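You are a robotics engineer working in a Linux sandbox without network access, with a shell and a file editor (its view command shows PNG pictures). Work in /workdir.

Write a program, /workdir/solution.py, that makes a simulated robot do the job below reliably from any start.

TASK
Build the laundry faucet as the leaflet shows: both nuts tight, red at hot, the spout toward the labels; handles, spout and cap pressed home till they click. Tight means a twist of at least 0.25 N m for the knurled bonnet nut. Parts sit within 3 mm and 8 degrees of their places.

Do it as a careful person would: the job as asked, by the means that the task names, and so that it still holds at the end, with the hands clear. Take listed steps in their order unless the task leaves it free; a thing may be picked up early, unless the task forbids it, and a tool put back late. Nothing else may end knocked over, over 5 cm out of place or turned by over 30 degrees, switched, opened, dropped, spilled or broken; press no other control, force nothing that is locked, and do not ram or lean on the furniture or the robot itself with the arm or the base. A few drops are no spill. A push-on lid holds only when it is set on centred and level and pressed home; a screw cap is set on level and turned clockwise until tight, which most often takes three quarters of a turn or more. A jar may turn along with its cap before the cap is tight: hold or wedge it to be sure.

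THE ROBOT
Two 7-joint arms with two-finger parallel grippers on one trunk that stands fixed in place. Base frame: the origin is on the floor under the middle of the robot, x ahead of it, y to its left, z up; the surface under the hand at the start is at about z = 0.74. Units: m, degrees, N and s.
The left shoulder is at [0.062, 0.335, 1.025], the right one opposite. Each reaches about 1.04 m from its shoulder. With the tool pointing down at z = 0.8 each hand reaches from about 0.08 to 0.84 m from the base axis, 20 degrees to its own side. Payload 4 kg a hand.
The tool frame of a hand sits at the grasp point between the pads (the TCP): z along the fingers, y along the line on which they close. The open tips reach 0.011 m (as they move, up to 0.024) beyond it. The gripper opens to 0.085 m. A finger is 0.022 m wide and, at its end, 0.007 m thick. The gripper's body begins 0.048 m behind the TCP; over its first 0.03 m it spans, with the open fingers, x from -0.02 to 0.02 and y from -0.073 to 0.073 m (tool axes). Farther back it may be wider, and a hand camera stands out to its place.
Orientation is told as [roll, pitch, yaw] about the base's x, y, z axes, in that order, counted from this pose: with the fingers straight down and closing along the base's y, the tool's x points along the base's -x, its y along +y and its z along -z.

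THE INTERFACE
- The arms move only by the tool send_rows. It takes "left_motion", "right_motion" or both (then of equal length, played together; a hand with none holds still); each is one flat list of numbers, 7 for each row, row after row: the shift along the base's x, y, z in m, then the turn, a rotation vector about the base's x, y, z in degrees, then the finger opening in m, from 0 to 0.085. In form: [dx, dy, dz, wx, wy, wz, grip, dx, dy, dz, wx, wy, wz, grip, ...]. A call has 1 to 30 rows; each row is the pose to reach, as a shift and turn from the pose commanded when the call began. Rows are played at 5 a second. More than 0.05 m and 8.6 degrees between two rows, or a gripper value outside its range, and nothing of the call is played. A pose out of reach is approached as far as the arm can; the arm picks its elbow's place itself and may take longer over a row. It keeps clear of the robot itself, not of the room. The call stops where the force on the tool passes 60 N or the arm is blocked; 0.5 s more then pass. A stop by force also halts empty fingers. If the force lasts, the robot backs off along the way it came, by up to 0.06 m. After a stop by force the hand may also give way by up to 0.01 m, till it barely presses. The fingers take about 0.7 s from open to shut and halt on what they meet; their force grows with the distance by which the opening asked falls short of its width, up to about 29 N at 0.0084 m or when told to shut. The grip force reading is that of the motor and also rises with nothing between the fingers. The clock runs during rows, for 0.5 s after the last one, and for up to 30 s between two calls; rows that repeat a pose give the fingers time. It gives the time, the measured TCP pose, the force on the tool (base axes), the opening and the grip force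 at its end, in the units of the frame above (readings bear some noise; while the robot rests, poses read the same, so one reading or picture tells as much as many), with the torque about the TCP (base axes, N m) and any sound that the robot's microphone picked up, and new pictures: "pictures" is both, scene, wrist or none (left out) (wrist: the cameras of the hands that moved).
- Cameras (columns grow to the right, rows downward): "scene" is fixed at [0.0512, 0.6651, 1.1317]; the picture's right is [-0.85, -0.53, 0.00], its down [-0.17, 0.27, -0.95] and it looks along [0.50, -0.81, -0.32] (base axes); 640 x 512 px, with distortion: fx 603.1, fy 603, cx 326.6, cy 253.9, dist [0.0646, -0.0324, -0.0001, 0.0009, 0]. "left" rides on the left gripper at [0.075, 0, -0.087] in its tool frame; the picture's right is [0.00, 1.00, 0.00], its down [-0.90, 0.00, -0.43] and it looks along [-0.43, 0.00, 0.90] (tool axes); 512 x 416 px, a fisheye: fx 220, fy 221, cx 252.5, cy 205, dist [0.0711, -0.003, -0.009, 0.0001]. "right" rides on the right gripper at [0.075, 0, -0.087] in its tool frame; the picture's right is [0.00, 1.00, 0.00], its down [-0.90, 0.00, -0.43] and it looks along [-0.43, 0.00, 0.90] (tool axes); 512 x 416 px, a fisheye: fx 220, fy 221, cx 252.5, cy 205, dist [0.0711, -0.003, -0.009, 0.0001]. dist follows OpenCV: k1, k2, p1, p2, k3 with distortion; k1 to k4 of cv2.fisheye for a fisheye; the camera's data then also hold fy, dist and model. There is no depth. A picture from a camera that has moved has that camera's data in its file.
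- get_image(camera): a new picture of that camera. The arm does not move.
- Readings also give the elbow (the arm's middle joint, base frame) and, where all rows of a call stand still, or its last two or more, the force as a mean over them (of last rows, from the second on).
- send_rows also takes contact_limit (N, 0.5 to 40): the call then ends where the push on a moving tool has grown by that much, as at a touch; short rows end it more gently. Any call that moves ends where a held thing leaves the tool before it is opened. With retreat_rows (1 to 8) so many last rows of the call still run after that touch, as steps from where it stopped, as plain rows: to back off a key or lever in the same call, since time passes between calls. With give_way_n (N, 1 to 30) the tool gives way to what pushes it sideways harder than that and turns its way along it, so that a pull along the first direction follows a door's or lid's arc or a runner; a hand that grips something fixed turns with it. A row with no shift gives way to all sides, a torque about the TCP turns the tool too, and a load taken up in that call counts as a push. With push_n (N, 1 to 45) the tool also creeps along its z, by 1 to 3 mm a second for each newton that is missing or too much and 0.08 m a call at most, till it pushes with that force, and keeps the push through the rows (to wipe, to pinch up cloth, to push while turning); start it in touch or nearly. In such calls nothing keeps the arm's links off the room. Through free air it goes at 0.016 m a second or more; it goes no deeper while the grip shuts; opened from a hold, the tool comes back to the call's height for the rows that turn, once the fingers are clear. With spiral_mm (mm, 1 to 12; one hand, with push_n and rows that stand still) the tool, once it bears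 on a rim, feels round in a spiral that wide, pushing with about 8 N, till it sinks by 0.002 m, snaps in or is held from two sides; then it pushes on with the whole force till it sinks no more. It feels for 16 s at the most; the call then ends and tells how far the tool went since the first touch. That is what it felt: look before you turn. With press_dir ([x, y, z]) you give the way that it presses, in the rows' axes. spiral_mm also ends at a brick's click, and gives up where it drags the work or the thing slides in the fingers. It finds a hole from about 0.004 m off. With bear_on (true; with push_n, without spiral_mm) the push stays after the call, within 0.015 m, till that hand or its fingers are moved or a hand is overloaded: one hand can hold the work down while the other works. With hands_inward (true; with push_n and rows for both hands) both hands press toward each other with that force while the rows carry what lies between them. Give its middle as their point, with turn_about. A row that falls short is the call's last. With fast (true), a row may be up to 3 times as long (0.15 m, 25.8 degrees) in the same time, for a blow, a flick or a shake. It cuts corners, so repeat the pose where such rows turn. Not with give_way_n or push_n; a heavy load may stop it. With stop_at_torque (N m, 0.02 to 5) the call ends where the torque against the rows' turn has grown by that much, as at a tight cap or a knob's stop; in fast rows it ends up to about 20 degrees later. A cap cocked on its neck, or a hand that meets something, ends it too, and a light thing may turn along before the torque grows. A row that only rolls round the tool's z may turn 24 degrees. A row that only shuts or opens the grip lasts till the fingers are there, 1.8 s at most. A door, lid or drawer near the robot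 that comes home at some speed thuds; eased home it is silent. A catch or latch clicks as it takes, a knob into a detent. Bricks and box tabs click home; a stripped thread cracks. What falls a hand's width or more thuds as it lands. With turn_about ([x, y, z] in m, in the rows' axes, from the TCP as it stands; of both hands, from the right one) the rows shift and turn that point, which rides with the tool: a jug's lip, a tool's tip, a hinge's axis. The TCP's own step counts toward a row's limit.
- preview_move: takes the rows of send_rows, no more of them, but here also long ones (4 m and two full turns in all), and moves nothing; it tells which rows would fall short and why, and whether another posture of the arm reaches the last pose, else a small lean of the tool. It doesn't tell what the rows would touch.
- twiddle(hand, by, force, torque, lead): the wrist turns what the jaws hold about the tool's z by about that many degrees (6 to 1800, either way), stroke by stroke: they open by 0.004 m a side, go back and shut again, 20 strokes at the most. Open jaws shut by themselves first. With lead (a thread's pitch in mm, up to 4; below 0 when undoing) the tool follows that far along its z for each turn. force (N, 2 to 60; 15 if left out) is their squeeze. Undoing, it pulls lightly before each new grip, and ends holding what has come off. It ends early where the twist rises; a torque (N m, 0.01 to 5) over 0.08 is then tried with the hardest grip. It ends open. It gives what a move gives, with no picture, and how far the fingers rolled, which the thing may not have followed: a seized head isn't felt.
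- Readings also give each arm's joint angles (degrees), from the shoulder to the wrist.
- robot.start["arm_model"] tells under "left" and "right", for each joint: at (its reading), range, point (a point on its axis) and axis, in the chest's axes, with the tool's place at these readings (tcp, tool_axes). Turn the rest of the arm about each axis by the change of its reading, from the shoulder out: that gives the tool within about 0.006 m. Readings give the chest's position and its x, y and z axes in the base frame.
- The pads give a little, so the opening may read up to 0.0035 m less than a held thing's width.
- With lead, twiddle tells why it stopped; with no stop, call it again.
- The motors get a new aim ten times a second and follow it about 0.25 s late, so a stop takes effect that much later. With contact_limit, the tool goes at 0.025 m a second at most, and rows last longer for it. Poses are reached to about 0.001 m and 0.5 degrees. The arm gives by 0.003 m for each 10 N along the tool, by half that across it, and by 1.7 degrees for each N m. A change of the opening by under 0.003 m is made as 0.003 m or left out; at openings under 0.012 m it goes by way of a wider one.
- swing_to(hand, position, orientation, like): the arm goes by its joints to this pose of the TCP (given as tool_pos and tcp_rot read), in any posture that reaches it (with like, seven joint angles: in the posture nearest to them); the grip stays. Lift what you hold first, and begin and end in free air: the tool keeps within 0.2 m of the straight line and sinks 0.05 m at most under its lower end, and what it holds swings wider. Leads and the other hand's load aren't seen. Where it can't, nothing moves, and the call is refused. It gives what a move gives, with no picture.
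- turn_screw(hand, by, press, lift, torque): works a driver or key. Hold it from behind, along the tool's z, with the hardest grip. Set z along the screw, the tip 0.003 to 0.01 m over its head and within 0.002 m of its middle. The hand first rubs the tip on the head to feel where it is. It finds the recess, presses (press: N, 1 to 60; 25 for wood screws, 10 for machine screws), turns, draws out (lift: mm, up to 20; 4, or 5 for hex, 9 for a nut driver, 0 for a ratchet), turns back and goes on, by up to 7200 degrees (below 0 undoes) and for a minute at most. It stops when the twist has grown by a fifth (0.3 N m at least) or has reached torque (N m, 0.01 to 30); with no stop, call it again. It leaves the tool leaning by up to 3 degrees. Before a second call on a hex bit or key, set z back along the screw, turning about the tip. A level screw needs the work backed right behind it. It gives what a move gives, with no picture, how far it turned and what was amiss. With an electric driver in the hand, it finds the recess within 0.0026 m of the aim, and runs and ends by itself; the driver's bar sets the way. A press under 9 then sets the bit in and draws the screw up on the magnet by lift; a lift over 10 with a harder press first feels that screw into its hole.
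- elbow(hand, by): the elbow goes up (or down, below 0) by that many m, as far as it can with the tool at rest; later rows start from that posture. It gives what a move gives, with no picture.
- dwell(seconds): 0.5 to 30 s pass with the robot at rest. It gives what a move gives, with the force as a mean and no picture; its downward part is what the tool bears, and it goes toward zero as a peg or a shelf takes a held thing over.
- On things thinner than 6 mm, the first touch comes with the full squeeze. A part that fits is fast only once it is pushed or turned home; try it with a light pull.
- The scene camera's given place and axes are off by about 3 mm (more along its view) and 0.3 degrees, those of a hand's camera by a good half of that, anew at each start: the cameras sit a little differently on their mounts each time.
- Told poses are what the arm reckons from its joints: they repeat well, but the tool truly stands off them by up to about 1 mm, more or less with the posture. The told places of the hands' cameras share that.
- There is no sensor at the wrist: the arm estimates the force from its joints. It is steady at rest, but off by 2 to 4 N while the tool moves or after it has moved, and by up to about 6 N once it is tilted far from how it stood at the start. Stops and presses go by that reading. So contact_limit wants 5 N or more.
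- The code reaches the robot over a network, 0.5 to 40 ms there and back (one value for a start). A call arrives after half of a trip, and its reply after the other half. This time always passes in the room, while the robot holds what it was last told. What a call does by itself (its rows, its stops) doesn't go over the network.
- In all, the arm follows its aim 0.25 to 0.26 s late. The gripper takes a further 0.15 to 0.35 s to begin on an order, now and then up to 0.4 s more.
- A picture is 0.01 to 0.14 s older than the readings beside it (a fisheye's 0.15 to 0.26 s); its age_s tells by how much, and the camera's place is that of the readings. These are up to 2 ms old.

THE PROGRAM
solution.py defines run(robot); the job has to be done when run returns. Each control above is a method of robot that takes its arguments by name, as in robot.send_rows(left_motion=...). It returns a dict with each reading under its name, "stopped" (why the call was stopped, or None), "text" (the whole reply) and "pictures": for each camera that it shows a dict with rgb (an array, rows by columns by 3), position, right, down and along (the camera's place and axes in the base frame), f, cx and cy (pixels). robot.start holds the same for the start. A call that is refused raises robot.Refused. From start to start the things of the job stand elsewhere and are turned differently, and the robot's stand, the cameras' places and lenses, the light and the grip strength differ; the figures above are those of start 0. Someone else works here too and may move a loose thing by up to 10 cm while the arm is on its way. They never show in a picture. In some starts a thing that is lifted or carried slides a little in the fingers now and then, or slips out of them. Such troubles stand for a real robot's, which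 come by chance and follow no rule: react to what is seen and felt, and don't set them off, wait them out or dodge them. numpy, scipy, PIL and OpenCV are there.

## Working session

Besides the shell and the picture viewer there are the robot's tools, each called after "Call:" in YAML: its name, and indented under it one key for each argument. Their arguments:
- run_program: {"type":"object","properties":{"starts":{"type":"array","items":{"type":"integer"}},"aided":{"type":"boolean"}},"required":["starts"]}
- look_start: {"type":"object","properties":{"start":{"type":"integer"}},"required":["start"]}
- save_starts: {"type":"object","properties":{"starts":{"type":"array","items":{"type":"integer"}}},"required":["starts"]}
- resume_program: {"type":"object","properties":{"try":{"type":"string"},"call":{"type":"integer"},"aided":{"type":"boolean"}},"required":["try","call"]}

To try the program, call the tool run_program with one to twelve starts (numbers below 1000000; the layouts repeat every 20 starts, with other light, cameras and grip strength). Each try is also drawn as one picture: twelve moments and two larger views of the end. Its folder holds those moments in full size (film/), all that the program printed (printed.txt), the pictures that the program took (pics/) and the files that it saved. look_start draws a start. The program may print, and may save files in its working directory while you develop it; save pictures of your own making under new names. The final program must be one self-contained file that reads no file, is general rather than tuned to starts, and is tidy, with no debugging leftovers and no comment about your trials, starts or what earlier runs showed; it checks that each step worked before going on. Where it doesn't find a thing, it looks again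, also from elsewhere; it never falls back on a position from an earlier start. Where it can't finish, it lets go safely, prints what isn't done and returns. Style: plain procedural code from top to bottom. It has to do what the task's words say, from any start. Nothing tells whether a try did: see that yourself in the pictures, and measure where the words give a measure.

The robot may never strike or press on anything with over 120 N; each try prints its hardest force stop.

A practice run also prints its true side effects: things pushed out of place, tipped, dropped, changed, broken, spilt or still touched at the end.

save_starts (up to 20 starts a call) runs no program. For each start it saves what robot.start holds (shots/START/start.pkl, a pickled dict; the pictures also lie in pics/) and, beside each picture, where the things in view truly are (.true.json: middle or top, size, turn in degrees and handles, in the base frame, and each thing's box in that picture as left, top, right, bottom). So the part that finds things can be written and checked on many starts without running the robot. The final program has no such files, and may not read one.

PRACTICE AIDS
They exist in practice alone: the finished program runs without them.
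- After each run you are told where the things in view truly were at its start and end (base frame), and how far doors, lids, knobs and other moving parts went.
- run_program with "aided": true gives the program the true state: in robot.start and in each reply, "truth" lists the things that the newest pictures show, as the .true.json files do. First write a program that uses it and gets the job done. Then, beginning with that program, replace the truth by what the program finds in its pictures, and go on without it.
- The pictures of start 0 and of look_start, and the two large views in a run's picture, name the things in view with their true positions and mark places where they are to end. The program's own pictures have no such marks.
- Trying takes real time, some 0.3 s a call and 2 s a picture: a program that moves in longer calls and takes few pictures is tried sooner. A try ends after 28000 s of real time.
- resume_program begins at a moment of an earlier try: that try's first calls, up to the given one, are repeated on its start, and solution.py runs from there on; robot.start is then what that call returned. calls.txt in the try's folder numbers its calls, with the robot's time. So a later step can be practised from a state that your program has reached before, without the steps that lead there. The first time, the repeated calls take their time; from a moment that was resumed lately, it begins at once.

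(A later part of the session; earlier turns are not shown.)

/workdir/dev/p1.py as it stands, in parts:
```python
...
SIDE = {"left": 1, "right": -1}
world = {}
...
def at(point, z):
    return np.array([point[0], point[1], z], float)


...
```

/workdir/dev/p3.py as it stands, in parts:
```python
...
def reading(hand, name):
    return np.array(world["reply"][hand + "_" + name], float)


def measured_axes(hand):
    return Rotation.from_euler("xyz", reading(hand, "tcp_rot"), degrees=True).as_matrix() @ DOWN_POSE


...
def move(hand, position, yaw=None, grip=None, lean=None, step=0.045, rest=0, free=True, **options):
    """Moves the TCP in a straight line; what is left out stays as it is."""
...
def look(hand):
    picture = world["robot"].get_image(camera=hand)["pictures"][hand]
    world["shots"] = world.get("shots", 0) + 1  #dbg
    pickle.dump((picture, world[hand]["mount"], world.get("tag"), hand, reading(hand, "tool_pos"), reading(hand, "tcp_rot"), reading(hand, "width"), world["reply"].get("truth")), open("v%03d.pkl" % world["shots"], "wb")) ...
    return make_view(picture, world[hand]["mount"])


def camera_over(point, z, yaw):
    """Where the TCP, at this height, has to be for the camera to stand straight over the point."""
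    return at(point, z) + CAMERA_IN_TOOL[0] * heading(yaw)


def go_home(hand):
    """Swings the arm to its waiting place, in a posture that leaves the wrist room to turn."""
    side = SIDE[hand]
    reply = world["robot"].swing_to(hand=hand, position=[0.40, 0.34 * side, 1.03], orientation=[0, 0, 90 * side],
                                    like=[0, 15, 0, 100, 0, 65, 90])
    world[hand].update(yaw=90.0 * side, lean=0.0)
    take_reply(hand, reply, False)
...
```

```bash
cd /workdir/runs; cut -c1-200 007_start0/printed.txt | sed -n 38,112p
```

```text
   t55.3 r [ 561.  -456.3  837. ] e [ 0.2 -0.4 -0.5] [0.0, 0.1, 96.9] F [0.9, -0.8, -0.5] w 0.0449  
   t57.1 r [ 560.9 -455.4  837.8] e [0.1 0.5 0.3] [-0.1, 0.1, 96.9] F [1.7, -0.5, -0.4] w 0.024  
   t59.5 r [ 561.  -455.7  970.2] e [0.2 0.3 0.2] [-0.2, 0.1, 96.9] F [1.8, 0.7, -1.5] w 0.024  
TRUTH swing spout [0.499, -0.464, 0.918] 0 -83.0 [0.876, 0.96]
   t60.2 r [ 560.8 -455.5  989.4] e [-0.   0.4 -0.6] [-0.1, 0.1, 96.9] F [1.2, -1.3, -0.7] w 0.024  
   t63.6 r [393.8 -94.5 990.5] e [-0.3  1.1  0.5] [0.1, 0.0, -159.8] F [1.6, -1.1, -2.3] w 0.024  
   t64.7 r [394.1 -95.1 970.3] e [-0.   0.5  0.3] [0.1, 0.0, -159.8] F [0.2, -1.3, -1.5] w 0.024  
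 aim spout aim [ 0.46438237 -0.06921952 20.5561352 ] 0.8092105263157895 [-0.18297118  0.21014709  0.        ] 0.008994599157200366 0.6555555555555556
TRUTH swing spout [0.416, -0.154, 0.918] 0 20.0 [0.876, 0.96]
   t65.7 r [464.2 -69.1 969.9] e [ 0.5  0.1 -0.1] [0.0, -0.1, -159.8] F [1.1, 0.0, -1.1] w 0.024  
   t67.2 r [464.  -69.4 907.3] e [ 0.3 -0.2 -0.5] [0.0, 0.0, -159.8] F [-0.3, -1.2, -0.2] w 0.024  
   t67.9 r [463.4 -68.6 907.7] e [ 0.   0.4 -0. ] [0.1, 0.0, -159.8] F [-0.2, -1.0, -0.6] w 0.024  
   t68.7 r [463.8 -69.5 908.3] e [0.1 0.1 0.6] [0.0, 0.0, -159.8] F [-0.3, -1.0, -2.0] w 0.024  
   t69.4 r [463.8 -69.5 908.3] e [ 0.2 -0.2  0.6] [0.1, 0.0, -159.8] F [-0.3, -1.1, -2.0] w 0.024  
   t72.6 r [463.9 -69.6 887.6] e [ 0.3 -0.3 13.8] [0.1, 0.0, -159.8] F [0.0, 0.6, -2.5] w 0.024 {'contact_limit': 6} stopped in row 13 (right hand): the force on the tool changed by as much as was ask
 FOOT 0.7937999999999998
TRUTH swing spout [0.486, -0.128, 0.836] 0 20.0 [0.794, 0.878]
   t89.8 r [466.5 -68.4 887.1] e [ 2.6  1.2 -0.5] [0.2, -0.1, -160.8] F [-1.0, -3.3, 6.4] w 0.024 {'push_n': 8, 'spiral_mm': 3} the right tool went since the first touch: [0.0023, 0.0012, -0.0002]
 FOOT after push 8 0.7933
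TRUTH swing spout [0.488, -0.127, 0.836] 3 21.0 [0.793, 0.879]
   t92.1 r [466.5 -69.2 886.6] e [ 0.  -0.8 -0.5] [-0.1, 0.2, -159.8] F [-2.7, -5.1, 15.0] w 0.024 {'push_n': 18} heard: snap
 FOOT after push 18 0.7928000000000001
TRUTH swing spout [0.49, -0.127, 0.835] 2 22.0 [0.792, 0.877]
   t94.2 r [466.8 -66.8 878.2] e [ 0.3  2.4 -8.4] [0.0, -0.1, -159.4] F [2.4, 0.3, -0.7] w 0.0355  
   t95.1 r [466.3 -67.3 921. ] e [-0.5 -0.5  1. ] [-0.1, 0.1, -159.5] F [0.5, 0.1, 1.0] w 0.0355  
TRUTH swing spout [0.488, -0.127, 0.834] 0 22.0 [0.792, 0.876]
   t96.4 r [466.6 -67.2 920.2] e [ 0.3  0.1 -0.8] [-0.1, 0.1, -159.5] F [0.6, 0.8, 0.0] w 0.0116  
   t97.7 r [394.1 -95.2 919.4] e [ 0.2  0.  -0.6] [-0.1, 0.1, -159.5] F [1.6, -1.6, -0.7] w 0.0116  
[ 0.46419939 -0.06900938  0.808     ] (array([ 0.46470612, -0.06929686,  0.876     ]), np.float64(0.007206390413019114), 1.0)
   t98.7 r [464.8 -68.4 919.2] e [ 0.6  0.6 -0.8] [-0.1, -0.1, -159.4] F [3.5, 0.7, 0.9] w 0.0116  
   t101.0 r [463.5 -69.2 900.5] e [-0.7 -0.2 10.5] [-0.1, 0.0, -159.5] F [-0.2, -0.8, 0.5] w 0.0116 {'contact_limit': 6} stopped in row 9 (right hand): the force on the tool changed by as much as was 
   t103.3 r [463.8 -68.8 900.5] e [0.3 0.4 0. ] [0.0, 0.2, -159.5] F [-3.4, -3.5, 14.4] w 0.0116 {'push_n': 15} 
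 FOOT after push 15 0.7925
   t105.7 r [463.8 -68.7 900.4] e [ 0.   0.1 -0.1] [0.0, 0.0, -159.5] F [-6.6, -5.9, 25.2] w 0.0116 {'push_n': 25} 
 FOOT after push 25 0.7924
   t108.0 r [464.  -68.5 900.3] e [ 0.2  0.2 -0.1] [0.1, 0.1, -159.5] F [-8.6, -7.2, 33.9] w 0.0121 {'push_n': 35} 
 FOOT after push 35 0.7923
   t108.7 r [463.6 -68.9 920.6] e [ -0.4  -0.4 -19.4] [0.1, -0.3, -159.5] F [1.5, -1.5, -0.4] w 0.0116  
TRUTH swing spout [0.488, -0.127, 0.834] 0 22.0 [0.792, 0.876]
PICK float
   t111.1 r [ 486.7 -409.   920.8] e [0.7 0.  0.2] [0.1, 0.3, -89.6] F [0.5, -1.3, 1.6] w 0.0337  
   t112.4 r [ 485.4 -408.4  855.1] e [-0.6  0.6  0.1] [-0.1, -0.4, -90.2] F [0.2, 0.4, -0.4] w 0.0337  
 ring [ 0.48609874 -0.3335979   0.766     ] 0.006939290482517333 0.9555555555555556
   t113.4 r [ 485.9 -334.   855.2] e [-0.2 -0.4  0.2] [0.0, -0.4, -90.1] F [-0.9, 0.5, 2.1] w 0.0337  
   t114.7 r [ 486.7 -333.6  782.5] e [ 0.6 -0.  -0.6] [-0.1, -0.1, -90.2] F [0.9, 0.2, -0.4] w 0.0337  
   t115.4 r [ 486.7 -333.7  782.9] e [ 1.1 -0.1 -0. ] [0.0, -0.2, -90.2] F [0.7, 0.2, -0.4] w 0.0337  
   t116.2 r [ 485.1 -333.5  783.2] e [ 0.1 -0.   0.3] [0.0, -0.2, -90.1] F [0.6, 0.9, -0.5] w 0.0337  
   t116.9 r [ 486.7 -333.9  783.1] e [ 0.7 -0.3  0.2] [0.0, -0.2, -90.2] F [-0.3, 0.5, -0.6] w 0.0337  
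   t118.2 r [ 486.7 -333.9  783.1] e [ 0.7 -0.3  0.2] [0.0, -0.2, -90.2] F [-0.3, 0.5, -0.6] w 0.0139  
 grip 0.0139 29.2
   t119.7 r [ 486.7 -333.9  885.5] e [ 0.6 -0.3  0.5] [0.0, -0.1, -90.2] F [0.6, -0.5, 0.9] w 0.0139  
 off [0.0003021 0.        0.0391   ]
   t120.6 r [ 486.  -334.1  950.7] e [-0.2 -0.4  0.7] [0.0, -0.2, -90.2] F [2.0, -0.2, 0.7] w 0.0139  
   t123.0 r [394.  -95.3 950. ] e [-0.1  0.1 -0.1] [0.0, 0.0, -159.3] F [-1.2, 0.6, 1.2] w 0.0139  
   t124.1 r [394.  -95.2 930.2] e [-0.1  0.2  0.2] [-0.1, 0.2, -159.6] F [-1.0, -0.7, 0.4] w 0.0139  
 aim float aim [ 0.46417388 -0.06883834 20.41700662] 0.9210526315789473 [ 0.3194543  -0.38142235  0.        ] 0.007216839694800496 1.0
   t125.0 r [464.  -69.7 929.4] e [-0.2 -0.4 -0.6] [-0.1, 0.0, -159.5] F [2.3, -2.8, 1.5] w 0.0139  
   t125.8 r [464.7 -69.6 920.9] e [ 0.5 -0.3 -0.2] [-0.1, 0.2, -159.6] F [1.9, 1.2, 1.0] w 0.0139  
   t126.5 r [463.9 -68.4 921.1] e [0.1 0.7 0. ] [-0.1, 0.2, -159.6] F [1.2, 1.5, 0.5] w 0.0139  
   t127.2 r [463.7 -70.2 921.1] e [-0.4 -0.2  0. ] [-0.1, 0.2, -159.6] F [1.7, -0.5, 0.3] w 0.0139  
   t127.9 r [464.6 -69.5 921.1] e [-0.  -0.4  0. ] [-0.1, 0.2, -159.6] F [1.3, -0.8, 1.2] w 0.0139  
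   t130.7 r [464.6 -69.5 901.5] e [-0.  -0.4  0.4] [-0.1, 0.2, -159.6] F [0.6, -0.8, 0.5] w 0.0139 {'contact_limit': 6} 
 FOOT 0.8623999999999999
   t132.0 r [464.6 -69.5 901.5] e [-0.  -0.4  0.4] [-0.1, 0.2, -159.6] F [0.5, -0.8, -0.2] w 0.0296  
   t132.9 r [464.3 -69.2 940.1] e [-0.3 -0.1  0.1] [-0.1, 0.2, -159.6] F [0.4, -1.2, -1.7] w 0.0296  
TRUTH breaker float [0.465, -0.07, 0.874] 0 -153.0 [0.862, 0.885]
PICK cap
   t135.3 r [ 418.4 -432.6  939.4] e [-0.6 -0.6 -0.6] [-0.1, 0.2, -89.9] F [-1.3, -0.7, 0.7] w 0.0508  
   t136.7 r [ 418.7 -431.6  855.6] e [-0.3  0.4  0.6] [-0.1, -0.1, -90.2] F [-1.8, 0.4, 1.1] w 0.0508  
 ring [ 0.4186525  -0.35692015  0.77      ] 0.015000749375088536 0.9333333333333333
   t137.6 r [ 418.5 -356.8  855. ] e [-0.2  0.1  0. ] [-0.1, -0.3, -90.2] F [1.0, 0.2, 1.1] w 0.0508  
   t139.0 r [ 418.2 -356.9  776.7] e [-0.5  0.  -0.6] [-0.3, 0.0, -90.2] F [0.3, -0.3, 2.5] w 0.0508  
   t139.7 r [ 419.2 -356.5  777.3] e [0.2 0.4 0. ] [-0.1, 0.0, -90.2] F [1.6, -1.4, 2.3] w 0.0508  
   t140.4 r [ 419.1 -356.5  777.2] e [ 0.6  0.9 -0.1] [-0.2, 0.0, -90.2] F [1.6, -1.5, 2.3] w 0.0508  
   t141.1 r [ 418.7 -357.8  777.1] e [ 0.6 -0.  -0.2] [-0.1, 0.0, -90.2] F [1.4, 0.0, 3.5] w 0.0508  
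```

```bash
cd /workdir/runs; for s in 2 7 12; do echo == $s; grep -E "TRUTH|FOOT|aim|snap|thud|mount|spiral|ring|grip" 007_start$s/printed.txt | cut -c1-330; done
```

```text
== 2
mount [-0.71 -1.6   3.9 ] [-0.42 -0.02 -0.01] [ 0.5925  0.0051 88.1805] [0.43 0.  ] [152, 152, 143, 152] 0.142
 ring [ 0.6652927  -0.20565902  0.761     ] 0.017241614634655338 0.7666666666666667
 grip 0.0348 44.8
 aim collar aim [ 0.59229837  0.00524116 88.23581505] 0.9736842105263158 [0.13734664 0.10764311 0.        ] 0.01279241330646151 0.9666666666666667
 FOOT 0.7918
TRUTH spout collar [0.593, 0.005, 0.801] 0 -97.0 [0.792, 0.809]
TRUTH swing spout [0.582, -0.33, 0.918] 0 -95.0 [0.876, 0.96]
 aim spout aim [ 0.59236953  0.00544634 88.14414339] 0.8486842105263158 [-0.35367878  0.12092785  0.        ] 0.009054275905244758 0.6111111111111112
TRUTH swing spout [0.652, -0.072, 0.918] 0 88.0 [0.876, 0.96]
 FOOT 0.7936
TRUTH swing spout [0.654, 0.003, 0.836] 0 88.0 [0.793, 0.878]
   t96.7 r [592.8   3.7 887.4] e [ 0.5 -1.6 -0.2] [0.4, 0.7, -92.4] F [-1.8, 3.8, 7.4] w 0.024 {'push_n': 8, 'spiral_mm': 3} the right tool went since the first touch: [0.0005, -0.0016, -0.0002]
 FOOT after push 8 0.7934
TRUTH swing spout [0.655, 0.003, 0.835] 1 89.0 [0.793, 0.878]
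 FOOT after push 18 0.7931
TRUTH swing spout [0.655, 0.004, 0.835] 1 90.0 [0.792, 0.877]
TRUTH swing spout [0.657, 0.008, 0.832] 4 93.0 [0.785, 0.879]
 FOOT after push 15 0.7931
 FOOT after push 25 0.7926
   t115.7 r [594.4   6.6 897.9] e [ 0.6 -0.6 -2.7] [0.5, -0.1, -91.6] F [-4.7, -4.5, 31.4] w 0.0228 {'push_n': 35} heard: snap
 FOOT after push 35 0.7899
TRUTH swing spout [0.655, 0.007, 0.833] 1 92.0 [0.79, 0.877]
 ring [ 0.59506095 -0.19958462  0.766     ] 0.006934615215413853 1.0
 grip 0.0139 44.8
 aim float aim [ 0.59250469  0.00519281 88.18963281] 0.9342105263157895 [1.41873745 0.14287695 0.        ] 0.007162569442550538 1.0
 FOOT 0.862
TRUTH breaker float [0.593, 0.005, 0.874] 0 -97.0 [0.862, 0.885]
 ring [ 0.52418443 -0.20905506  0.77      ] 0.014939767142349186 0.9111111111111111
 grip 0.0307 44.6
 aim cap aim [ 0.59227006  0.0052715  88.38234187] 0.9342105263157895 [0.44114397 0.39080466 0.        ] 0.00747784888645635 1.0
 FOOT 0.8635999999999999
TRUTH breaker cap [0.593, 0.005, 0.879] 0 -96.0 [0.864, 0.895]
 FOOT after push 12 0.8633
   t166.1 r [592.9   5.6 895.4] e [ 0.1 -0.2 -0.8] [0.0, 0.0, -91.6] F [-4.5, -3.7, 19.4] w 0.0307 {'push_n': 20} heard: snap
 FOOT after push 20 0.8624999999999999
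 FOOT after push 30 0.8576999999999999
TRUTH breaker cap [0.593, 0.005, 0.878] 0 -100.0 [0.862, 0.894]
== 7
mount [-0.61  0.57  1.34] [0.08 0.06 0.02] [   0.5658   -0.0292 -154.4013] [0.12 0.11] [150, 152, 146, 152] 0.189
 ring [ 0.6571491  -0.26852132  0.761     ] 0.017557476853002227 0.7222222222222222
 grip 0.0348 32.1
 aim collar aim [   0.56665099   -0.02923105 -155.13647266] 0.8289473684210527 [ 0.1162461  -0.00121301  0.        ] 0.012834590873089767 0.9777777777777777
 FOOT 0.7922
TRUTH spout collar [0.567, -0.029, 0.801] 0 -158.0 [0.792, 0.809]
TRUTH swing spout [0.577, -0.394, 0.917] 0 -93.0 [0.875, 0.959]
 aim spout aim [   0.56601022   -0.02887201 -154.58655662] 0.6973684210526315 [-0.17243317 -0.09663502  0.        ] 0.008700775495223289 0.6444444444444445
TRUTH swing spout [0.472, -0.006, 0.917] 0 -154.0 [0.875, 0.959]
 FOOT 0.7938999999999999
TRUTH swing spout [0.539, 0.027, 0.836] 0 -155.0 [0.793, 0.878]
   t87.8 r [567.4 -27.8 887.8] e [ 2.   1.3 -0.8] [0.1, -0.1, -155.1] F [-2.9, -1.1, 5.0] w 0.024 {'push_n': 8, 'spiral_mm': 3} the right tool went since the first touch: [0.0015, 0.0013, -0.0004]
 FOOT after push 8 0.7931
TRUTH swing spout [0.541, 0.028, 0.835] 2 -155.0 [0.792, 0.878]
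   t90.2 r [567.6 -27.6 886.7] e [ 0.2  0.2 -1.1] [0.1, 0.1, -154.5] F [-6.8, -3.2, 16.5] w 0.024 {'push_n': 18} heard: snap
 FOOT after push 18 0.792
TRUTH swing spout [0.54, 0.028, 0.834] 2 -154.0 [0.792, 0.877]
TRUTH swing spout [0.539, 0.027, 0.834] 0 -154.0 [0.792, 0.876]
 FOOT after push 15 0.805
 FOOT after push 25 0.7985
 FOOT after push 35 0.7981
TRUTH swing spout [0.54, 0.027, 0.86] 0 -157.0 [0.818, 0.903]
 ring [ 0.58537591 -0.26465173  0.766     ] 0.006992563169533639 0.9555555555555556
 grip 0.0139 31.7
 aim float aim [   0.56517869   -0.0271224  -152.77653909] 0.013157894736842105 [-1.64055848 -2.64451302  0.        ] 0.007490602504740509 0.13333333333333333
 FOOT 0.8618
TRUTH breaker float [0.56, -0.035, 0.803] 0 -169.0 [0.792, 0.815]
 ring [ 0.51467056 -0.27532765  0.77      ] 0.015158506461121471 0.8111111111111111
 grip 0.0307 31.3
 aim cap aim [   0.56459209   -0.02597869 -153.50192294] 0.013157894736842105 [-1.28478693 -1.30646441  0.        ] 0.007836040974930925 0.13333333333333333
 FOOT 0.8492999999999999
TRUTH breaker cap [0.565, -0.026, 0.865] 0 -158.0 [0.849, 0.881]
 FOOT after push 12 0.8129
 FOOT after push 20 0.8092999999999999
 FOOT after push 30 0.8028
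TRUTH breaker cap [0.629, -0.003, 0.756] 180 -71.0 [0.74, 0.771]
== 12
mount [ 0.66 -1.52  4.77] [-0.32 -0.01 -0.01] [  0.58     0.0517 177.0921] [0.63 0.09] [147, 133, 151, 151] 0.219
 ring [ 0.70169308 -0.18868715  0.761     ] 0.017488970455156183 0.8222222222222222
 grip 0.0347 26.8
 aim collar aim [  0.57965403   0.05192015 176.83533138] 0.868421052631579 [ 0.401398   -0.11634806  0.        ] 0.01289593576966802 0.9444444444444444
 FOOT 0.7918999999999999
TRUTH spout collar [0.581, 0.052, 0.801] 0 174.0 [0.792, 0.809]
TRUTH swing spout [0.624, -0.315, 0.917] 0 -93.0 [0.875, 0.959]
 aim spout aim [  0.57954553   0.05208991 177.18317695] 0.6644736842105263 [0.38397172 0.15077522 0.        ] 0.008546525704466705 0.7555555555555555
TRUTH swing spout [0.507, 0.117, 0.917] 0 177.0 [0.875, 0.959]
 FOOT 0.7936
TRUTH swing spout [0.583, 0.114, 0.835] 0 177.0 [0.793, 0.878]
   t90.0 r [581.3  51.1 887.9] e [ 1.2 -1.  -0.5] [-0.8, 0.3, 176.5] F [-2.1, 3.1, 6.8] w 0.0241 {'push_n': 8, 'spiral_mm': 3} the right tool went since the first touch: [0.0008, -0.0013, -0.0003]
 FOOT after push 8 0.7931
TRUTH swing spout [0.582, 0.113, 0.836] 1 179.0 [0.793, 0.879]
 FOOT after push 18 0.7928
TRUTH swing spout [0.581, 0.113, 0.835] 1 180.0 [0.793, 0.878]
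TRUTH swing spout [0.582, 0.116, 0.832] 4 178.0 [0.784, 0.879]
 FOOT after push 15 0.7945
 FOOT after push 25 0.7942
 FOOT after push 35 0.7938000000000001
TRUTH swing spout [0.583, 0.116, 0.832] 4 177.0 [0.784, 0.879]
 ring [ 0.63099583 -0.18523335  0.766     ] 0.006997404383280083 0.9444444444444444
 grip 0.014 26.2
 aim float aim [  0.5796358    0.05224164 177.08374081] 0.6776315789473685 [0.56787254 3.65761789 0.        ] 0.007121372182863001 0.5777777777777777
 FOOT 0.8787
TRUTH breaker float [0.582, 0.062, 0.883] 67 168.0 [0.872, 0.895]
 ring [ 0.56072055 -0.19743304  0.77      ] 0.015121492550820402 0.8666666666666667
 grip 0.0308 26.6
 aim cap aim [  0.57949166   0.05196161 176.88635083] 0.743421052631579 [0.58253991 4.49067351 0.        ] 0.007445461644724515 0.5111111111111111
 FOOT 0.8902
TRUTH breaker cap [0.58, 0.053, 0.906] 1 174.0 [0.89, 0.922]
 FOOT after push 12 0.8893
 FOOT after push 20 0.8808
   t157.5 r [581.7  63.7 900.8] e [  1.4   9.2 -13.2] [-0.8, 0.6, 177.4] F [4.8, 12.9, 29.0] w 0.0304 {'push_n': 30} heard: snap
 FOOT after push 30 0.8676
   t160.6 r [578.7  50.3 948.4] e [ -2.6  -5.6 -11.6] [0.9, -0.6, 176.9] F [-2.5, 1.6, -1.6] w 0.0455  heard: thud
TRUTH breaker cap [0.687, 0.206, 0.76] 150 44.0 [0.736, 0.783]
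```

```bash
cd /workdir/runs; cut -c1-220 007_start7/printed.txt | sed -n 48,78p; cut -c1-220 007_start2/printed.txt | sed -n 50,75p
```

```text
   t66.6 r [566.2 -28.8 908.3] e [ 0.3 -0.1 -0.3] [-0.2, 0.0, -154.5] F [0.0, -1.1, -1.8] w 0.024  
   t67.4 r [566.3 -28.8 908.4] e [ 0.7  0.1 -0.2] [-0.2, 0.0, -154.5] F [0.0, -0.9, -1.8] w 0.024  
   t70.7 r [565.4 -29.1 888.6] e [-0.2 -0.2 13.9] [-0.2, 0.1, -154.5] F [-0.8, 0.0, -1.8] w 0.024 {'contact_limit': 6} stopped in row 14 (right hand): the force on the tool changed by as much as was asked; the commanded 
 FOOT 0.7938999999999999
TRUTH swing spout [0.539, 0.027, 0.836] 0 -155.0 [0.793, 0.878]
   t87.8 r [567.4 -27.8 887.8] e [ 2.   1.3 -0.8] [0.1, -0.1, -155.1] F [-2.9, -1.1, 5.0] w 0.024 {'push_n': 8, 'spiral_mm': 3} the right tool went since the first touch: [0.0015, 0.0013, -0.0004]
 FOOT after push 8 0.7931
TRUTH swing spout [0.541, 0.028, 0.835] 2 -155.0 [0.792, 0.878]
   t90.2 r [567.6 -27.6 886.7] e [ 0.2  0.2 -1.1] [0.1, 0.1, -154.5] F [-6.8, -3.2, 16.5] w 0.024 {'push_n': 18} heard: snap
 FOOT after push 18 0.792
TRUTH swing spout [0.54, 0.028, 0.834] 2 -154.0 [0.792, 0.877]
   t92.9 r [568.1 -26.6 886.1] e [ 0.5  1.  -0.6] [0.1, 0.3, -154.5] F [-5.3, -2.5, 16.0] w 0.0259  
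   t93.5 r [568.7 -28.  892.8] e [  1.1  -0.4 -27.2] [-0.2, -0.1, -154.4] F [-0.2, -1.2, -0.3] w 0.0348  stopped in row 2 (right hand): the held thing left the tool; the commanded pose is now the measured one
TRUTH swing spout [0.539, 0.027, 0.834] 0 -154.0 [0.792, 0.876]
   t94.8 r [568.2 -27.8 892.7] e [-0.5  0.2 -0.1] [-0.4, -0.2, -154.4] F [-1.8, -0.2, -0.8] w 0.024  
   t96.2 r [497.8 -61.4 919.7] e [-0.4 -0.  -0.3] [0.3, -0.1, -154.4] F [0.1, 0.0, -0.5] w 0.024  heard: pop
[ 0.56583779 -0.02896865  0.808     ] (array([ 0.56287348, -0.03325491,  0.876     ]), np.float64(0.007965207435344708), 0.45555555555555555)
   t97.2 r [566.6 -29.4 919.9] e [ 0.8 -0.4 -0.1] [-0.3, 0.0, -154.4] F [0.3, -0.1, -2.2] w 0.024  
   t98.7 r [566.6 -28.9 913.2] e [ 0.8  0.1 23.2] [-0.3, 0.0, -154.3] F [0.7, -0.4, -1.9] w 0.024 {'contact_limit': 6} stopped in row 5 (right hand): the force on the tool changed by as much as was asked; the commanded p
   t101.0 r [568.7 -27.7 913. ] e [ 2.1  1.2 -0.2] [-0.2, 0.8, -154.3] F [-0.3, -1.2, 13.2] w 0.024 {'push_n': 15} 
 FOOT after push 15 0.805
   t103.4 r [570.5 -26.7 906.5] e [ 1.8  1.  -6.5] [0.2, 0.7, -154.3] F [1.0, 0.0, 22.4] w 0.024 {'push_n': 25} 
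 FOOT after push 25 0.7985
   t105.7 r [572.1 -25.6 906.1] e [ 1.6  1.1 -0.4] [0.2, 0.7, -154.4] F [1.5, -1.6, 32.7] w 0.024 {'push_n': 35} 
 FOOT after push 35 0.7981
   t106.7 r [565.3 -29.8 912.9] e [ -6.8  -4.2 -27.1] [0.0, -2.2, -154.3] F [-0.3, -1.3, -3.5] w 0.024  
TRUTH swing spout [0.54, 0.027, 0.86] 0 -157.0 [0.818, 0.903]
PICK float
   t109.8 r [ 587.6 -337.3  913.6] e [0.6 1.7 0.7] [0.0, 0.1, -90.1] F [-0.4, -1.6, -1.7] w 0.0336  
   t111.9 r [ 586.6 -339.8  854.2] e [-0.4 -0.8 -0.8] [0.0, 0.1, -90.1] F [0.0, -1.3, -0.5] w 0.0336  
 ring [ 0.58537591 -0.26465173  0.766     ] 0.006992563169533639 0.9555555555555556
 aim spout aim [ 0.59236953  0.00544634 88.14414339] 0.8486842105263158 [-0.35367878  0.12092785  0.        ] 0.009054275905244758 0.6111111111111112
TRUTH swing spout [0.652, -0.072, 0.918] 0 88.0 [0.876, 0.96]
   t72.6 r [592.1   5.4 970. ] e [ 0.1 -0.1  0. ] [-0.1, -0.1, -91.9] F [-0.7, -1.3, 0.7] w 0.024  
   t74.2 r [591.4   5.6 907.4] e [-0.6  0.1 -0.6] [-0.1, 0.0, -91.9] F [-0.8, -0.4, 0.1] w 0.024  
   t75.0 r [592.8   5.2 908.2] e [ 0.2 -0.3  0.3] [-0.1, 0.0, -91.9] F [-0.9, -0.1, -1.6] w 0.024  
   t75.7 r [591.2   6.1 908.3] e [-0.6  0.3  0.4] [-0.1, 0.0, -91.9] F [-0.2, 0.2, -0.5] w 0.024  
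   t76.4 r [591.7   4.9 908.1] e [-0.9 -0.3  0.2] [-0.1, 0.0, -91.9] F [-0.3, 0.3, -0.7] w 0.024  
   t79.5 r [592.3   5.3 887.6] e [-0.3  0.1 13.6] [-0.1, 0.0, -91.9] F [-0.1, 0.2, 1.3] w 0.024 {'contact_limit': 6} stopped in row 13 (right hand): the force on the tool changed by as much as was asked; the commanded po
 FOOT 0.7936
TRUTH swing spout [0.654, 0.003, 0.836] 0 88.0 [0.793, 0.878]
   t96.7 r [592.8   3.7 887.4] e [ 0.5 -1.6 -0.2] [0.4, 0.7, -92.4] F [-1.8, 3.8, 7.4] w 0.024 {'push_n': 8, 'spiral_mm': 3} the right tool went since the first touch: [0.0005, -0.0016, -0.0002]
 FOOT after push 8 0.7934
TRUTH swing spout [0.655, 0.003, 0.835] 1 89.0 [0.793, 0.878]
   t99.0 r [593.6   3.9 887.1] e [ 0.8  0.2 -0.3] [-0.2, 0.2, -91.5] F [-3.2, 3.1, 15.6] w 0.024 {'push_n': 18} 
 FOOT after push 18 0.7931
TRUTH swing spout [0.655, 0.004, 0.835] 1 90.0 [0.792, 0.877]
   t101.2 r [593.    3.4 883.8] e [-0.6 -0.5 -3.3] [0.0, -0.3, -91.5] F [-3.0, 2.6, 14.0] w 0.0367  
   t102.2 r [594.    0.  910.8] e [ 1.  -3.4 -9.2] [0.0, -0.3, -91.7] F [-0.9, 0.4, 1.7] w 0.0329  stopped in row 2 (right hand): the held thing left the tool; the commanded pose is now the measured one
TRUTH swing spout [0.657, 0.008, 0.832] 4 93.0 [0.785, 0.879]
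   t103.4 r [593.9  -0.2 910.7] e [-0.1 -0.2 -0.1] [0.0, -0.3, -91.7] F [-1.0, 0.6, 1.5] w 0.012  
   t104.7 r [589.5 -69.4 920.3] e [-0.1 -0.   0.3] [0.0, 0.0, -91.7] F [-0.1, 0.3, 1.5] w 0.012  
[0.59201585 0.00556727 0.808     ] (array([0.59675257, 0.00421103, 0.876     ]), np.float64(0.00772303729422112), 0.8111111111111111)
   t105.7 r [592.1   5.4 919.3] e [ 0.1 -0.2 -0.7] [0.0, -0.3, -91.7] F [-1.0, -0.9, 0.4] w 0.012  
   t107.8 r [592.    6.3 902. ] e [-0.   0.7 12. ] [0.0, 0.0, -91.6] F [-0.8, -0.6, 2.3] w 0.012 {'contact_limit': 6} stopped in row 8 (right hand): the force on the tool changed by as much as was asked; the commanded po
   t110.1 r [592.9   6.5 901.1] e [ 0.9  0.2 -0.9] [0.6, 0.3, -91.7] F [-1.4, -0.7, 14.3] w 0.012 {'push_n': 15} 
 FOOT after push 15 0.7931
```

View /workdir/runs/007_start7/film.png

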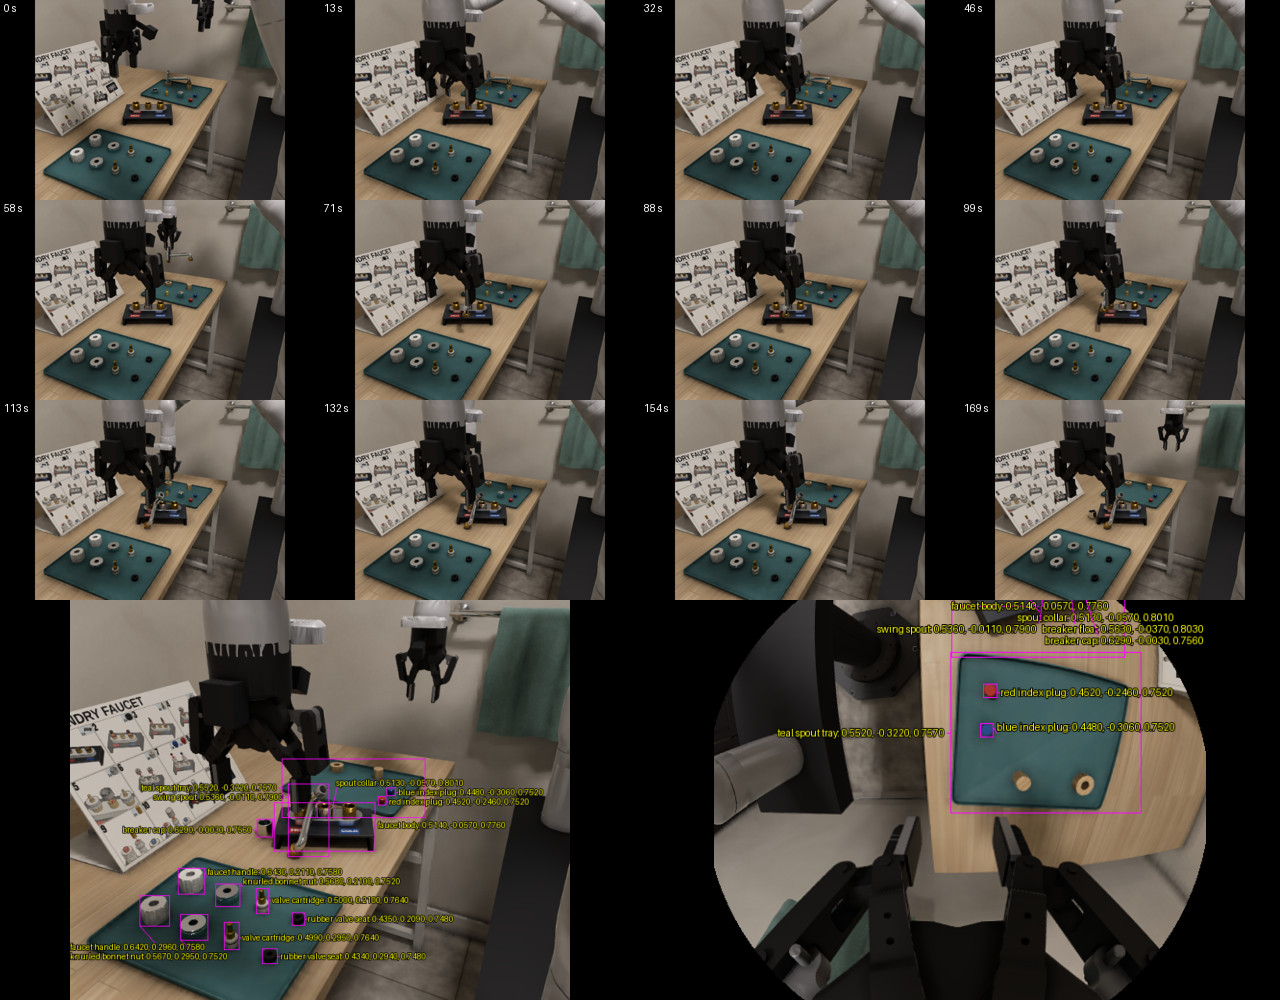

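```bash
cd /workdir/dev; cat > try4.py <<'E'

def run(robot):
    world.update(robot=robot,reply=robot.start)
    np.set_printoptions(suppress=True,linewidth=200)
    for h in SIDE:
        world[h]=dict(position=reading(h,'tool_pos'),axes=measured_axes(h),yaw=0.,lean=0.,grip=.085,samples=0,free=True,mount=np.zeros(6))
    go_home('left'); go_home('right')
    for h,s in SIDE.items():
        T=[]
        for tag,p,z in (('wide body',[.5,0.0],1.0),('wide tray',[.52,.3*s],1.0),('mid tray',[.52,.3*s],0.93)):
            world['tag']=tag; move(h,camera_over(p,z,90*s),90*s,rest=2); look(h)
            tr=robot.get_image(camera=h)['truth']; pickle.dump(tr,open('t%03d.pkl'%world['shots'],'wb'))
        seen=set()
        for t in sorted(tr,key=lambda t:t['centre'][0]):
            if t['centre'][1]*s<0.1 or 'tray' in t['name'] or 'body' in t['name'] or t['name'] in seen: continue
            seen.add(t['name']); c=t.get('handles',[t['centre']])[0]
            world['tag']='close '+t['name']; move(h,camera_over(c,0.82 if s>0 else 0.865,90*s),grip=0.055,rest=2); look(h)
            pickle.dump(tr,open('t%03d.pkl'%world['shots'],'wb'))
        move(h,at(world[h]['position'],1.0)); move(h,np.array([.4,.34*s,1.03]))
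E
cat p1.py p3.py try4.py > ../solution.py
```

```text
(no output)
```

Call:
run_program:
  starts: [21,23,24,25,26,28,29,30,31,33,36,39]
  aided: true

```text
start 21: the program ran to its end; ended at 51 s after 44 calls; force stops 0; side effects: none; picture: runs/008_start21/film.png
truly, at the start (base frame, m): faucet body middle [0.424, -0.089, 0.776], turned 1.0 degrees; rubber valve seat middle [0.357, 0.219, 0.748], turned -91.0 degrees; valve cartridge middle [0.422, 0.218, 0.764], turned -91.0 degrees; red index plug middle [0.358, -0.311, 0.752], turned -101.0 degrees; rubber valve seat middle [0.355, 0.134, 0.748], turned -91.0 degrees; valve cartridge middle [0.42, 0.133, 0.764], turned -91.0 degrees; blue index plug middle [0.347, -0.37, 0.752], turned -101.0 degrees; spout collar middle [0.558, -0.359, 0.753], turned -101.0 degrees; breaker float middle [0.489, -0.346, 0.755], turned -101.0 degrees; knurled bonnet nut middle [0.49, 0.216, 0.752], turned -91.0 degrees; faucet handle middle [0.565, 0.215, 0.758], turned -91.0 degrees; knurled bonnet nut middle [0.488, 0.131, 0.752], turned -91.0 degrees; faucet handle middle [0.563, 0.13, 0.758], turned -91.0 degrees; swing spout middle [0.463, -0.473, 0.786], turned -101.0 degrees; breaker cap middle [0.417, -0.347, 0.76], turned -101.0 degrees; teal spout tray middle [0.448, -0.399, 0.757], turned -101.0 degrees
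truly, at the end (base frame, m): faucet body middle [0.424, -0.089, 0.776], turned 1.0 degrees; rubber valve seat middle [0.357, 0.219, 0.748], turned -91.0 degrees; valve cartridge middle [0.422, 0.218, 0.764], turned -91.0 degrees; red index plug middle [0.358, -0.311, 0.752], turned -101.0 degrees; rubber valve seat middle [0.355, 0.134, 0.748], turned -91.0 degrees; valve cartridge middle [0.42, 0.133, 0.764], turned -91.0 degrees; blue index plug middle [0.347, -0.37, 0.752], turned -101.0 degrees; spout collar middle [0.558, -0.359, 0.753], turned -101.0 degrees; breaker float middle [0.489, -0.346, 0.755], turned -101.0 degrees; knurled bonnet nut middle [0.49, 0.216, 0.752], turned -91.0 degrees; faucet handle middle [0.565, 0.215, 0.758], turned -91.0 degrees; knurled bonnet nut middle [0.488, 0.131, 0.752], turned -91.0 degrees; faucet handle middle [0.563, 0.13, 0.758], turned -91.0 degrees; swing spout middle [0.463, -0.473, 0.786], turned -101.0 degrees; breaker cap middle [0.417, -0.347, 0.76], turned -101.0 degrees; teal spout tray middle [0.448, -0.399, 0.757], turned -101.0 degrees
   t18.3 l [500.2  74.9 999.3] e [ 0.2 -0.1 -0.7] [0.3, 0.0, 89.9] F [-0.1, 0.0, 0.1] w 0.0851  
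   t20.7 l [ 519.6  375.4 1000.4] e [-0.4  0.4  0.4] [-0.1, -0.1, 90.3] F [1.0, 0.6, -0.6] w 0.0851  
   t22.0 l [519.7 374.8 930. ] e [-0.3 -0.2  0. ] [-0.1, -0.1, 90.3] F [-1.1, 0.2, -0.2] w 0.0851  
   t24.2 l [354.8 209.1 820.4] e [-0.2  0.1  0.4] [-0.1, -0.1, 89.8] F [0.0, 0.3, -0.6] w 0.0553  
   t25.5 l [420.  208.4 820.6] e [0.  0.4 0.6] [-0.1, -0.1, 89.8] F [-1.1, 0.5, -1.7] w 0.0553  
   t26.9 l [487.7 206.1 820.6] e [-0.3  0.1  0.6] [-0.1, -0.1, 89.8] F [-0.3, 0.1, -0.9] w 0.0553  
   t28.2 l [563.3 204.5 820. ] e [ 0.3 -0.5  0. ] [-0.1, -0.1, 89.8] F [-0.2, -0.4, -1.2] w 0.0553  
   t29.9 l [ 562.7  205.2 1000.5] e [-0.3  0.3  0.5] [0.0, 0.2, 90.2] F [0.7, 1.2, -0.2] w 0.0553  
   t32.1 l [ 400.6  339.7 1029.7] e [ 0.6 -0.3 -0.3] [0.0, 0.2, 90.2] F [0.2, -0.7, -1.3] w 0.0553  
   t34.5 r [ 499.9  -74.8 1000.4] e [-0.1  0.2  0.4] [-0.1, 0.0, -90.1] F [-0.4, 1.6, -0.2] w 0.0851  
   t36.8 r [ 520.1 -375.2 1000. ] e [ 0.1 -0.2  0. ] [0.0, -0.2, -89.7] F [-0.9, 1.7, 0.4] w 0.0851  
   t38.2 r [ 519.6 -374.6  929.4] e [-0.4  0.4 -0.6] [0.0, 0.1, -89.8] F [-0.7, 1.5, 0.9] w 0.0851  
   t40.1 r [ 347.2 -445.1  865. ] e [ 0.2 -0.1  0. ] [0.1, 0.1, -89.8] F [-0.9, 0.7, 0.3] w 0.0553  
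   t41.5 r [ 357.7 -386.   864.7] e [-0.3  0.  -0.3] [0.1, 0.1, -89.8] F [0.2, 1.5, -0.9] w 0.0553  
   t42.8 r [ 417.5 -422.4  865.3] e [ 0.5 -0.4  0.3] [0.0, 0.1, -90.3] F [-1.2, 1.8, 0.1] w 0.0553  
   t44.5 r [ 523.1 -559.9  865. ] e [0.1 0.1 0. ] [0.0, 0.1, -90.3] F [-1.2, 2.0, -0.5] w 0.0553  
   t46.3 r [ 488.9 -420.8  865.4] e [-0.1  0.2  0.4] [0.1, 0.1, -90.3] F [-0.9, 0.4, -0.9] w 0.0553  
   t47.6 r [ 558.3 -433.6  864.5] e [ 0.3  0.4 -0.5] [0.0, 0.1, -90.3] F [-1.4, 1.0, -1.2] w 0.0553  
   t48.9 r [ 557.9 -434.3 1001.2] e [-0.1 -0.4  1.2] [0.1, -0.1, -89.9] F [-1.1, 1.0, -1.2] w 0.0553  
   t50.6 r [ 399.8 -339.8 1030.1] e [-0.2  0.2  0.1] [0.1, -0.2, -89.8] F [-0.1, 1.5, 0.1] w 0.0553

start 23: the program ran to its end; ended at 42 s after 44 calls; force stops 0; side effects: none; picture: runs/008_start23/film.png
truly, at the start (base frame, m): faucet body middle [0.554, -0.082, 0.776], turned 82.0 degrees; rubber valve seat middle [0.461, 0.32, 0.748], turned -93.0 degrees; valve cartridge middle [0.526, 0.317, 0.764], turned -93.0 degrees; red index plug middle [0.433, -0.326, 0.752], turned -83.0 degrees; rubber valve seat middle [0.457, 0.236, 0.748], turned -93.0 degrees; valve cartridge middle [0.522, 0.232, 0.764], turned -93.0 degrees; blue index plug middle [0.44, -0.386, 0.752], turned -83.0 degrees; spout collar middle [0.638, -0.312, 0.753], turned -83.0 degrees; breaker float middle [0.568, -0.32, 0.755], turned -83.0 degrees; knurled bonnet nut middle [0.594, 0.313, 0.752], turned -93.0 degrees; faucet handle middle [0.669, 0.309, 0.758], turned -93.0 degrees; knurled bonnet nut middle [0.59, 0.228, 0.752], turned -93.0 degrees; faucet handle middle [0.664, 0.224, 0.758], turned -93.0 degrees; swing spout middle [0.582, -0.449, 0.786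], turned -83.0 degrees; breaker cap middle [0.501, -0.343, 0.76], turned -83.0 degrees; teal valve tray middle [0.564, 0.28, 0.746], turned -93.0 degrees
truly, at the end (base frame, m): faucet body middle [0.554, -0.082, 0.776], turned 82.0 degrees; rubber valve seat middle [0.461, 0.32, 0.748], turned -93.0 degrees; valve cartridge middle [0.526, 0.317, 0.764], turned -93.0 degrees; red index plug middle [0.433, -0.326, 0.752], turned -83.0 degrees; rubber valve seat middle [0.457, 0.236, 0.748], turned -93.0 degrees; valve cartridge middle [0.522, 0.232, 0.764], turned -93.0 degrees; blue index plug middle [0.44, -0.386, 0.752], turned -83.0 degrees; spout collar middle [0.638, -0.312, 0.753], turned -83.0 degrees; breaker float middle [0.568, -0.32, 0.755], turned -83.0 degrees; knurled bonnet nut middle [0.594, 0.313, 0.752], turned -93.0 degrees; faucet handle middle [0.669, 0.309, 0.758], turned -93.0 degrees; knurled bonnet nut middle [0.59, 0.228, 0.752], turned -93.0 degrees; faucet handle middle [0.664, 0.224, 0.758], turned -93.0 degrees; swing spout middle [0.582, -0.449, 0.786], turned -83.0 degrees; breaker cap middle [0.501, -0.343, 0.76], turned -83.0 degrees; teal spout tray middle [0.546, -0.383, 0.757], turned -83.0 degrees
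   t10.1 l [500.1  75.2 999. ] e [ 0.1  0.2 -1. ] [0.2, 0.2, 90.0] F [1.0, 0.4, 1.7] w 0.0851  
   t12.5 l [ 520.   375.2 1000.4] e [0.  0.2 0.4] [0.1, 0.0, 90.0] F [1.0, -0.8, 0.5] w 0.0851  
   t13.9 l [519.7 375.4 929.8] e [-0.3  0.4 -0.2] [0.0, 0.0, 90.0] F [2.4, 0.4, 0.5] w 0.0851  
   t15.7 l [456.9 310.7 820.1] e [-0.1 -0.3  0.1] [0.0, 0.0, 90.0] F [0.7, -1.0, 0.6] w 0.0552  
   t17.1 l [522.3 306.7 820.3] e [ 0.3 -0.3  0.3] [0.0, 0.0, 90.0] F [-1.6, -1.6, 0.7] w 0.0552  
   t18.5 l [589.9 303.2 820. ] e [-0.1  0.2  0. ] [0.0, 0.0, 90.1] F [-0.9, 0.0, 2.1] w 0.0552  
   t19.9 l [663.9 298.8 820. ] e [-0.1 -0.2  0. ] [0.0, 0.0, 90.0] F [-0.3, 0.6, 0.6] w 0.0552  
   t21.5 l [ 664.1  299.3 1000.7] e [0.1 0.3 0.7] [-0.1, 0.0, 90.0] F [1.2, -0.3, 1.4] w 0.0552  
   t23.4 l [ 399.1  340.1 1029.6] e [-0.9  0.1 -0.4] [-0.2, 0.0, 90.1] F [2.7, -0.5, 0.8] w 0.0552  
   t25.8 r [ 500.2  -74.6 1000. ] e [0.2 0.4 0. ] [-0.1, -0.1, -90.0] F [-1.4, -0.8, -1.0] w 0.0851  
   t28.2 r [ 519.7 -375.7 1000. ] e [-0.3 -0.7  0. ] [-0.2, 0.0, -90.0] F [-0.3, -0.4, -1.8] w 0.0851  
   t29.6 r [ 519.5 -374.1  929.7] e [-0.5  0.9 -0.3] [0.1, 0.0, -90.0] F [-0.7, -0.9, 0.2] w 0.0851  
   t31.3 r [ 433.  -401.   865.2] e [0.  0.  0.2] [0.1, 0.0, -90.0] F [0.3, 0.5, -0.7] w 0.0552  
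   t32.6 r [ 439.8 -461.3  865.1] e [-0.2 -0.3  0.1] [0.1, 0.1, -90.0] F [0.3, 0.3, -0.8] w 0.0552  
   t34.2 r [ 501.1 -417.6  865.3] e [0.1 0.4 0.3] [0.1, 0.0, -90.0] F [-0.8, -1.0, -0.6] w 0.0552  
   t35.6 r [ 568.3 -395.1  864.6] e [ 0.3 -0.1 -0.4] [0.1, 0.0, -90.0] F [-0.3, -1.3, -0.9] w 0.0552  
   t37.4 r [ 642.7 -517.3  864.9] e [-0.3 -0.3 -0.1] [0.0, -0.2, -90.1] F [-0.5, 0.2, -0.5] w 0.0552  
   t39.0 r [ 638.5 -387.2  865. ] e [ 0.5 -0.2  0. ] [0.0, -0.2, -90.0] F [0.1, -1.6, -0.5] w 0.0552  
   t40.3 r [ 638.2 -387.  1000.4] e [0.1 0.  0.4] [0.0, -0.2, -90.0] F [0.0, -0.3, -1.1] w 0.0552  
   t42.2 r [ 399.6 -340.1 1030.5] e [-0.4 -0.1  0.5] [0.1, -0.3, -90.0] F [0.6, -1.2, -0.5] w 0.0552

start 24: the program ran to its end; ended at 49 s after 44 calls; force stops 0; side effects: none; picture: runs/008_start24/film.png
truly, at the start (base frame, m): faucet body middle [0.387, 0.077, 0.776], turned -41.0 degrees; rubber valve seat middle [0.297, 0.406, 0.748], turned -89.0 degrees; valve cartridge middle [0.362, 0.407, 0.764], turned -89.0 degrees; red index plug middle [0.274, -0.156, 0.752], turned -87.0 degrees; rubber valve seat middle [0.298, 0.321, 0.748], turned -89.0 degrees; valve cartridge middle [0.363, 0.322, 0.764], turned -89.0 degrees; blue index plug middle [0.277, -0.216, 0.752], turned -87.0 degrees; spout collar middle [0.479, -0.155, 0.753], turned -87.0 degrees; breaker float middle [0.409, -0.159, 0.755], turned -87.0 degrees; knurled bonnet nut middle [0.43, 0.409, 0.752], turned -89.0 degrees; faucet handle middle [0.505, 0.41, 0.758], turned -89.0 degrees; knurled bonnet nut middle [0.431, 0.324, 0.752], turned -89.0 degrees; faucet handle middle [0.506, 0.325, 0.758], turned -89.0 degrees; swing spout middle [0.414, -0.289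, 0.786], turned -87.0 degrees; breaker cap middle [0.34, -0.178, 0.76], turned -87.0 degrees; teal valve tray middle [0.402, 0.373, 0.746], turned -89.0 degrees
truly, at the end (base frame, m): faucet body middle [0.387, 0.077, 0.776], turned -41.0 degrees; rubber valve seat middle [0.297, 0.406, 0.748], turned -89.0 degrees; valve cartridge middle [0.362, 0.407, 0.764], turned -89.0 degrees; red index plug middle [0.274, -0.156, 0.752], turned -87.0 degrees; rubber valve seat middle [0.298, 0.321, 0.748], turned -89.0 degrees; valve cartridge middle [0.363, 0.322, 0.764], turned -89.0 degrees; blue index plug middle [0.277, -0.216, 0.752], turned -87.0 degrees; spout collar middle [0.479, -0.155, 0.753], turned -87.0 degrees; breaker float middle [0.409, -0.159, 0.755], turned -87.0 degrees; knurled bonnet nut middle [0.43, 0.409, 0.752], turned -89.0 degrees; faucet handle middle [0.505, 0.41, 0.758], turned -89.0 degrees; knurled bonnet nut middle [0.431, 0.324, 0.752], turned -89.0 degrees; faucet handle middle [0.506, 0.325, 0.758], turned -89.0 degrees; swing spout middle [0.414, -0.289, 0.786], turned -87.0 degrees; breaker cap middle [0.34, -0.178, 0.76], turned -87.0 degrees; teal valve tray middle [0.402, 0.373, 0.746], turned -89.0 degrees
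   t18.0 l [500.2  75.2 999.5] e [ 0.2  0.2 -0.5] [0.1, 0.0, 90.0] F [1.0, -0.2, 0.1] w 0.0852  
   t20.3 l [ 520.3  375.3 1000.8] e [0.3 0.3 0.8] [0.1, 0.0, 90.0] F [-0.8, -1.6, 0.9] w 0.0852  
   t21.7 l [519.8 375.2 929.8] e [-0.2  0.2 -0.2] [0.1, 0.0, 90.0] F [1.8, -0.3, 2.6] w 0.0852  
   t24.0 l [297.  480.6 820.4] e [ 0.  -0.4  0.4] [0.0, 0.0, 90.0] F [-0.8, 0.1, 1.2] w 0.0552  
   t25.4 l [362.  482.  819.9] e [ 0.   0.  -0.1] [-0.1, -0.1, 90.0] F [-0.3, 0.2, -0.1] w 0.0552  
   t26.7 l [429.9 484.1 820.4] e [-0.1  0.1  0.4] [-0.1, -0.1, 89.9] F [-0.2, 0.6, 0.8] w 0.0552  
   t28.1 l [505.6 485.  820.1] e [0.6 0.  0.1] [-0.1, -0.1, 90.0] F [0.9, -1.0, -1.2] w 0.0552  
   t29.4 l [ 505.   484.7 1000.2] e [-0.1 -0.3  0.2] [-0.2, -0.1, 90.0] F [0.5, -0.5, 0.4] w 0.0552  
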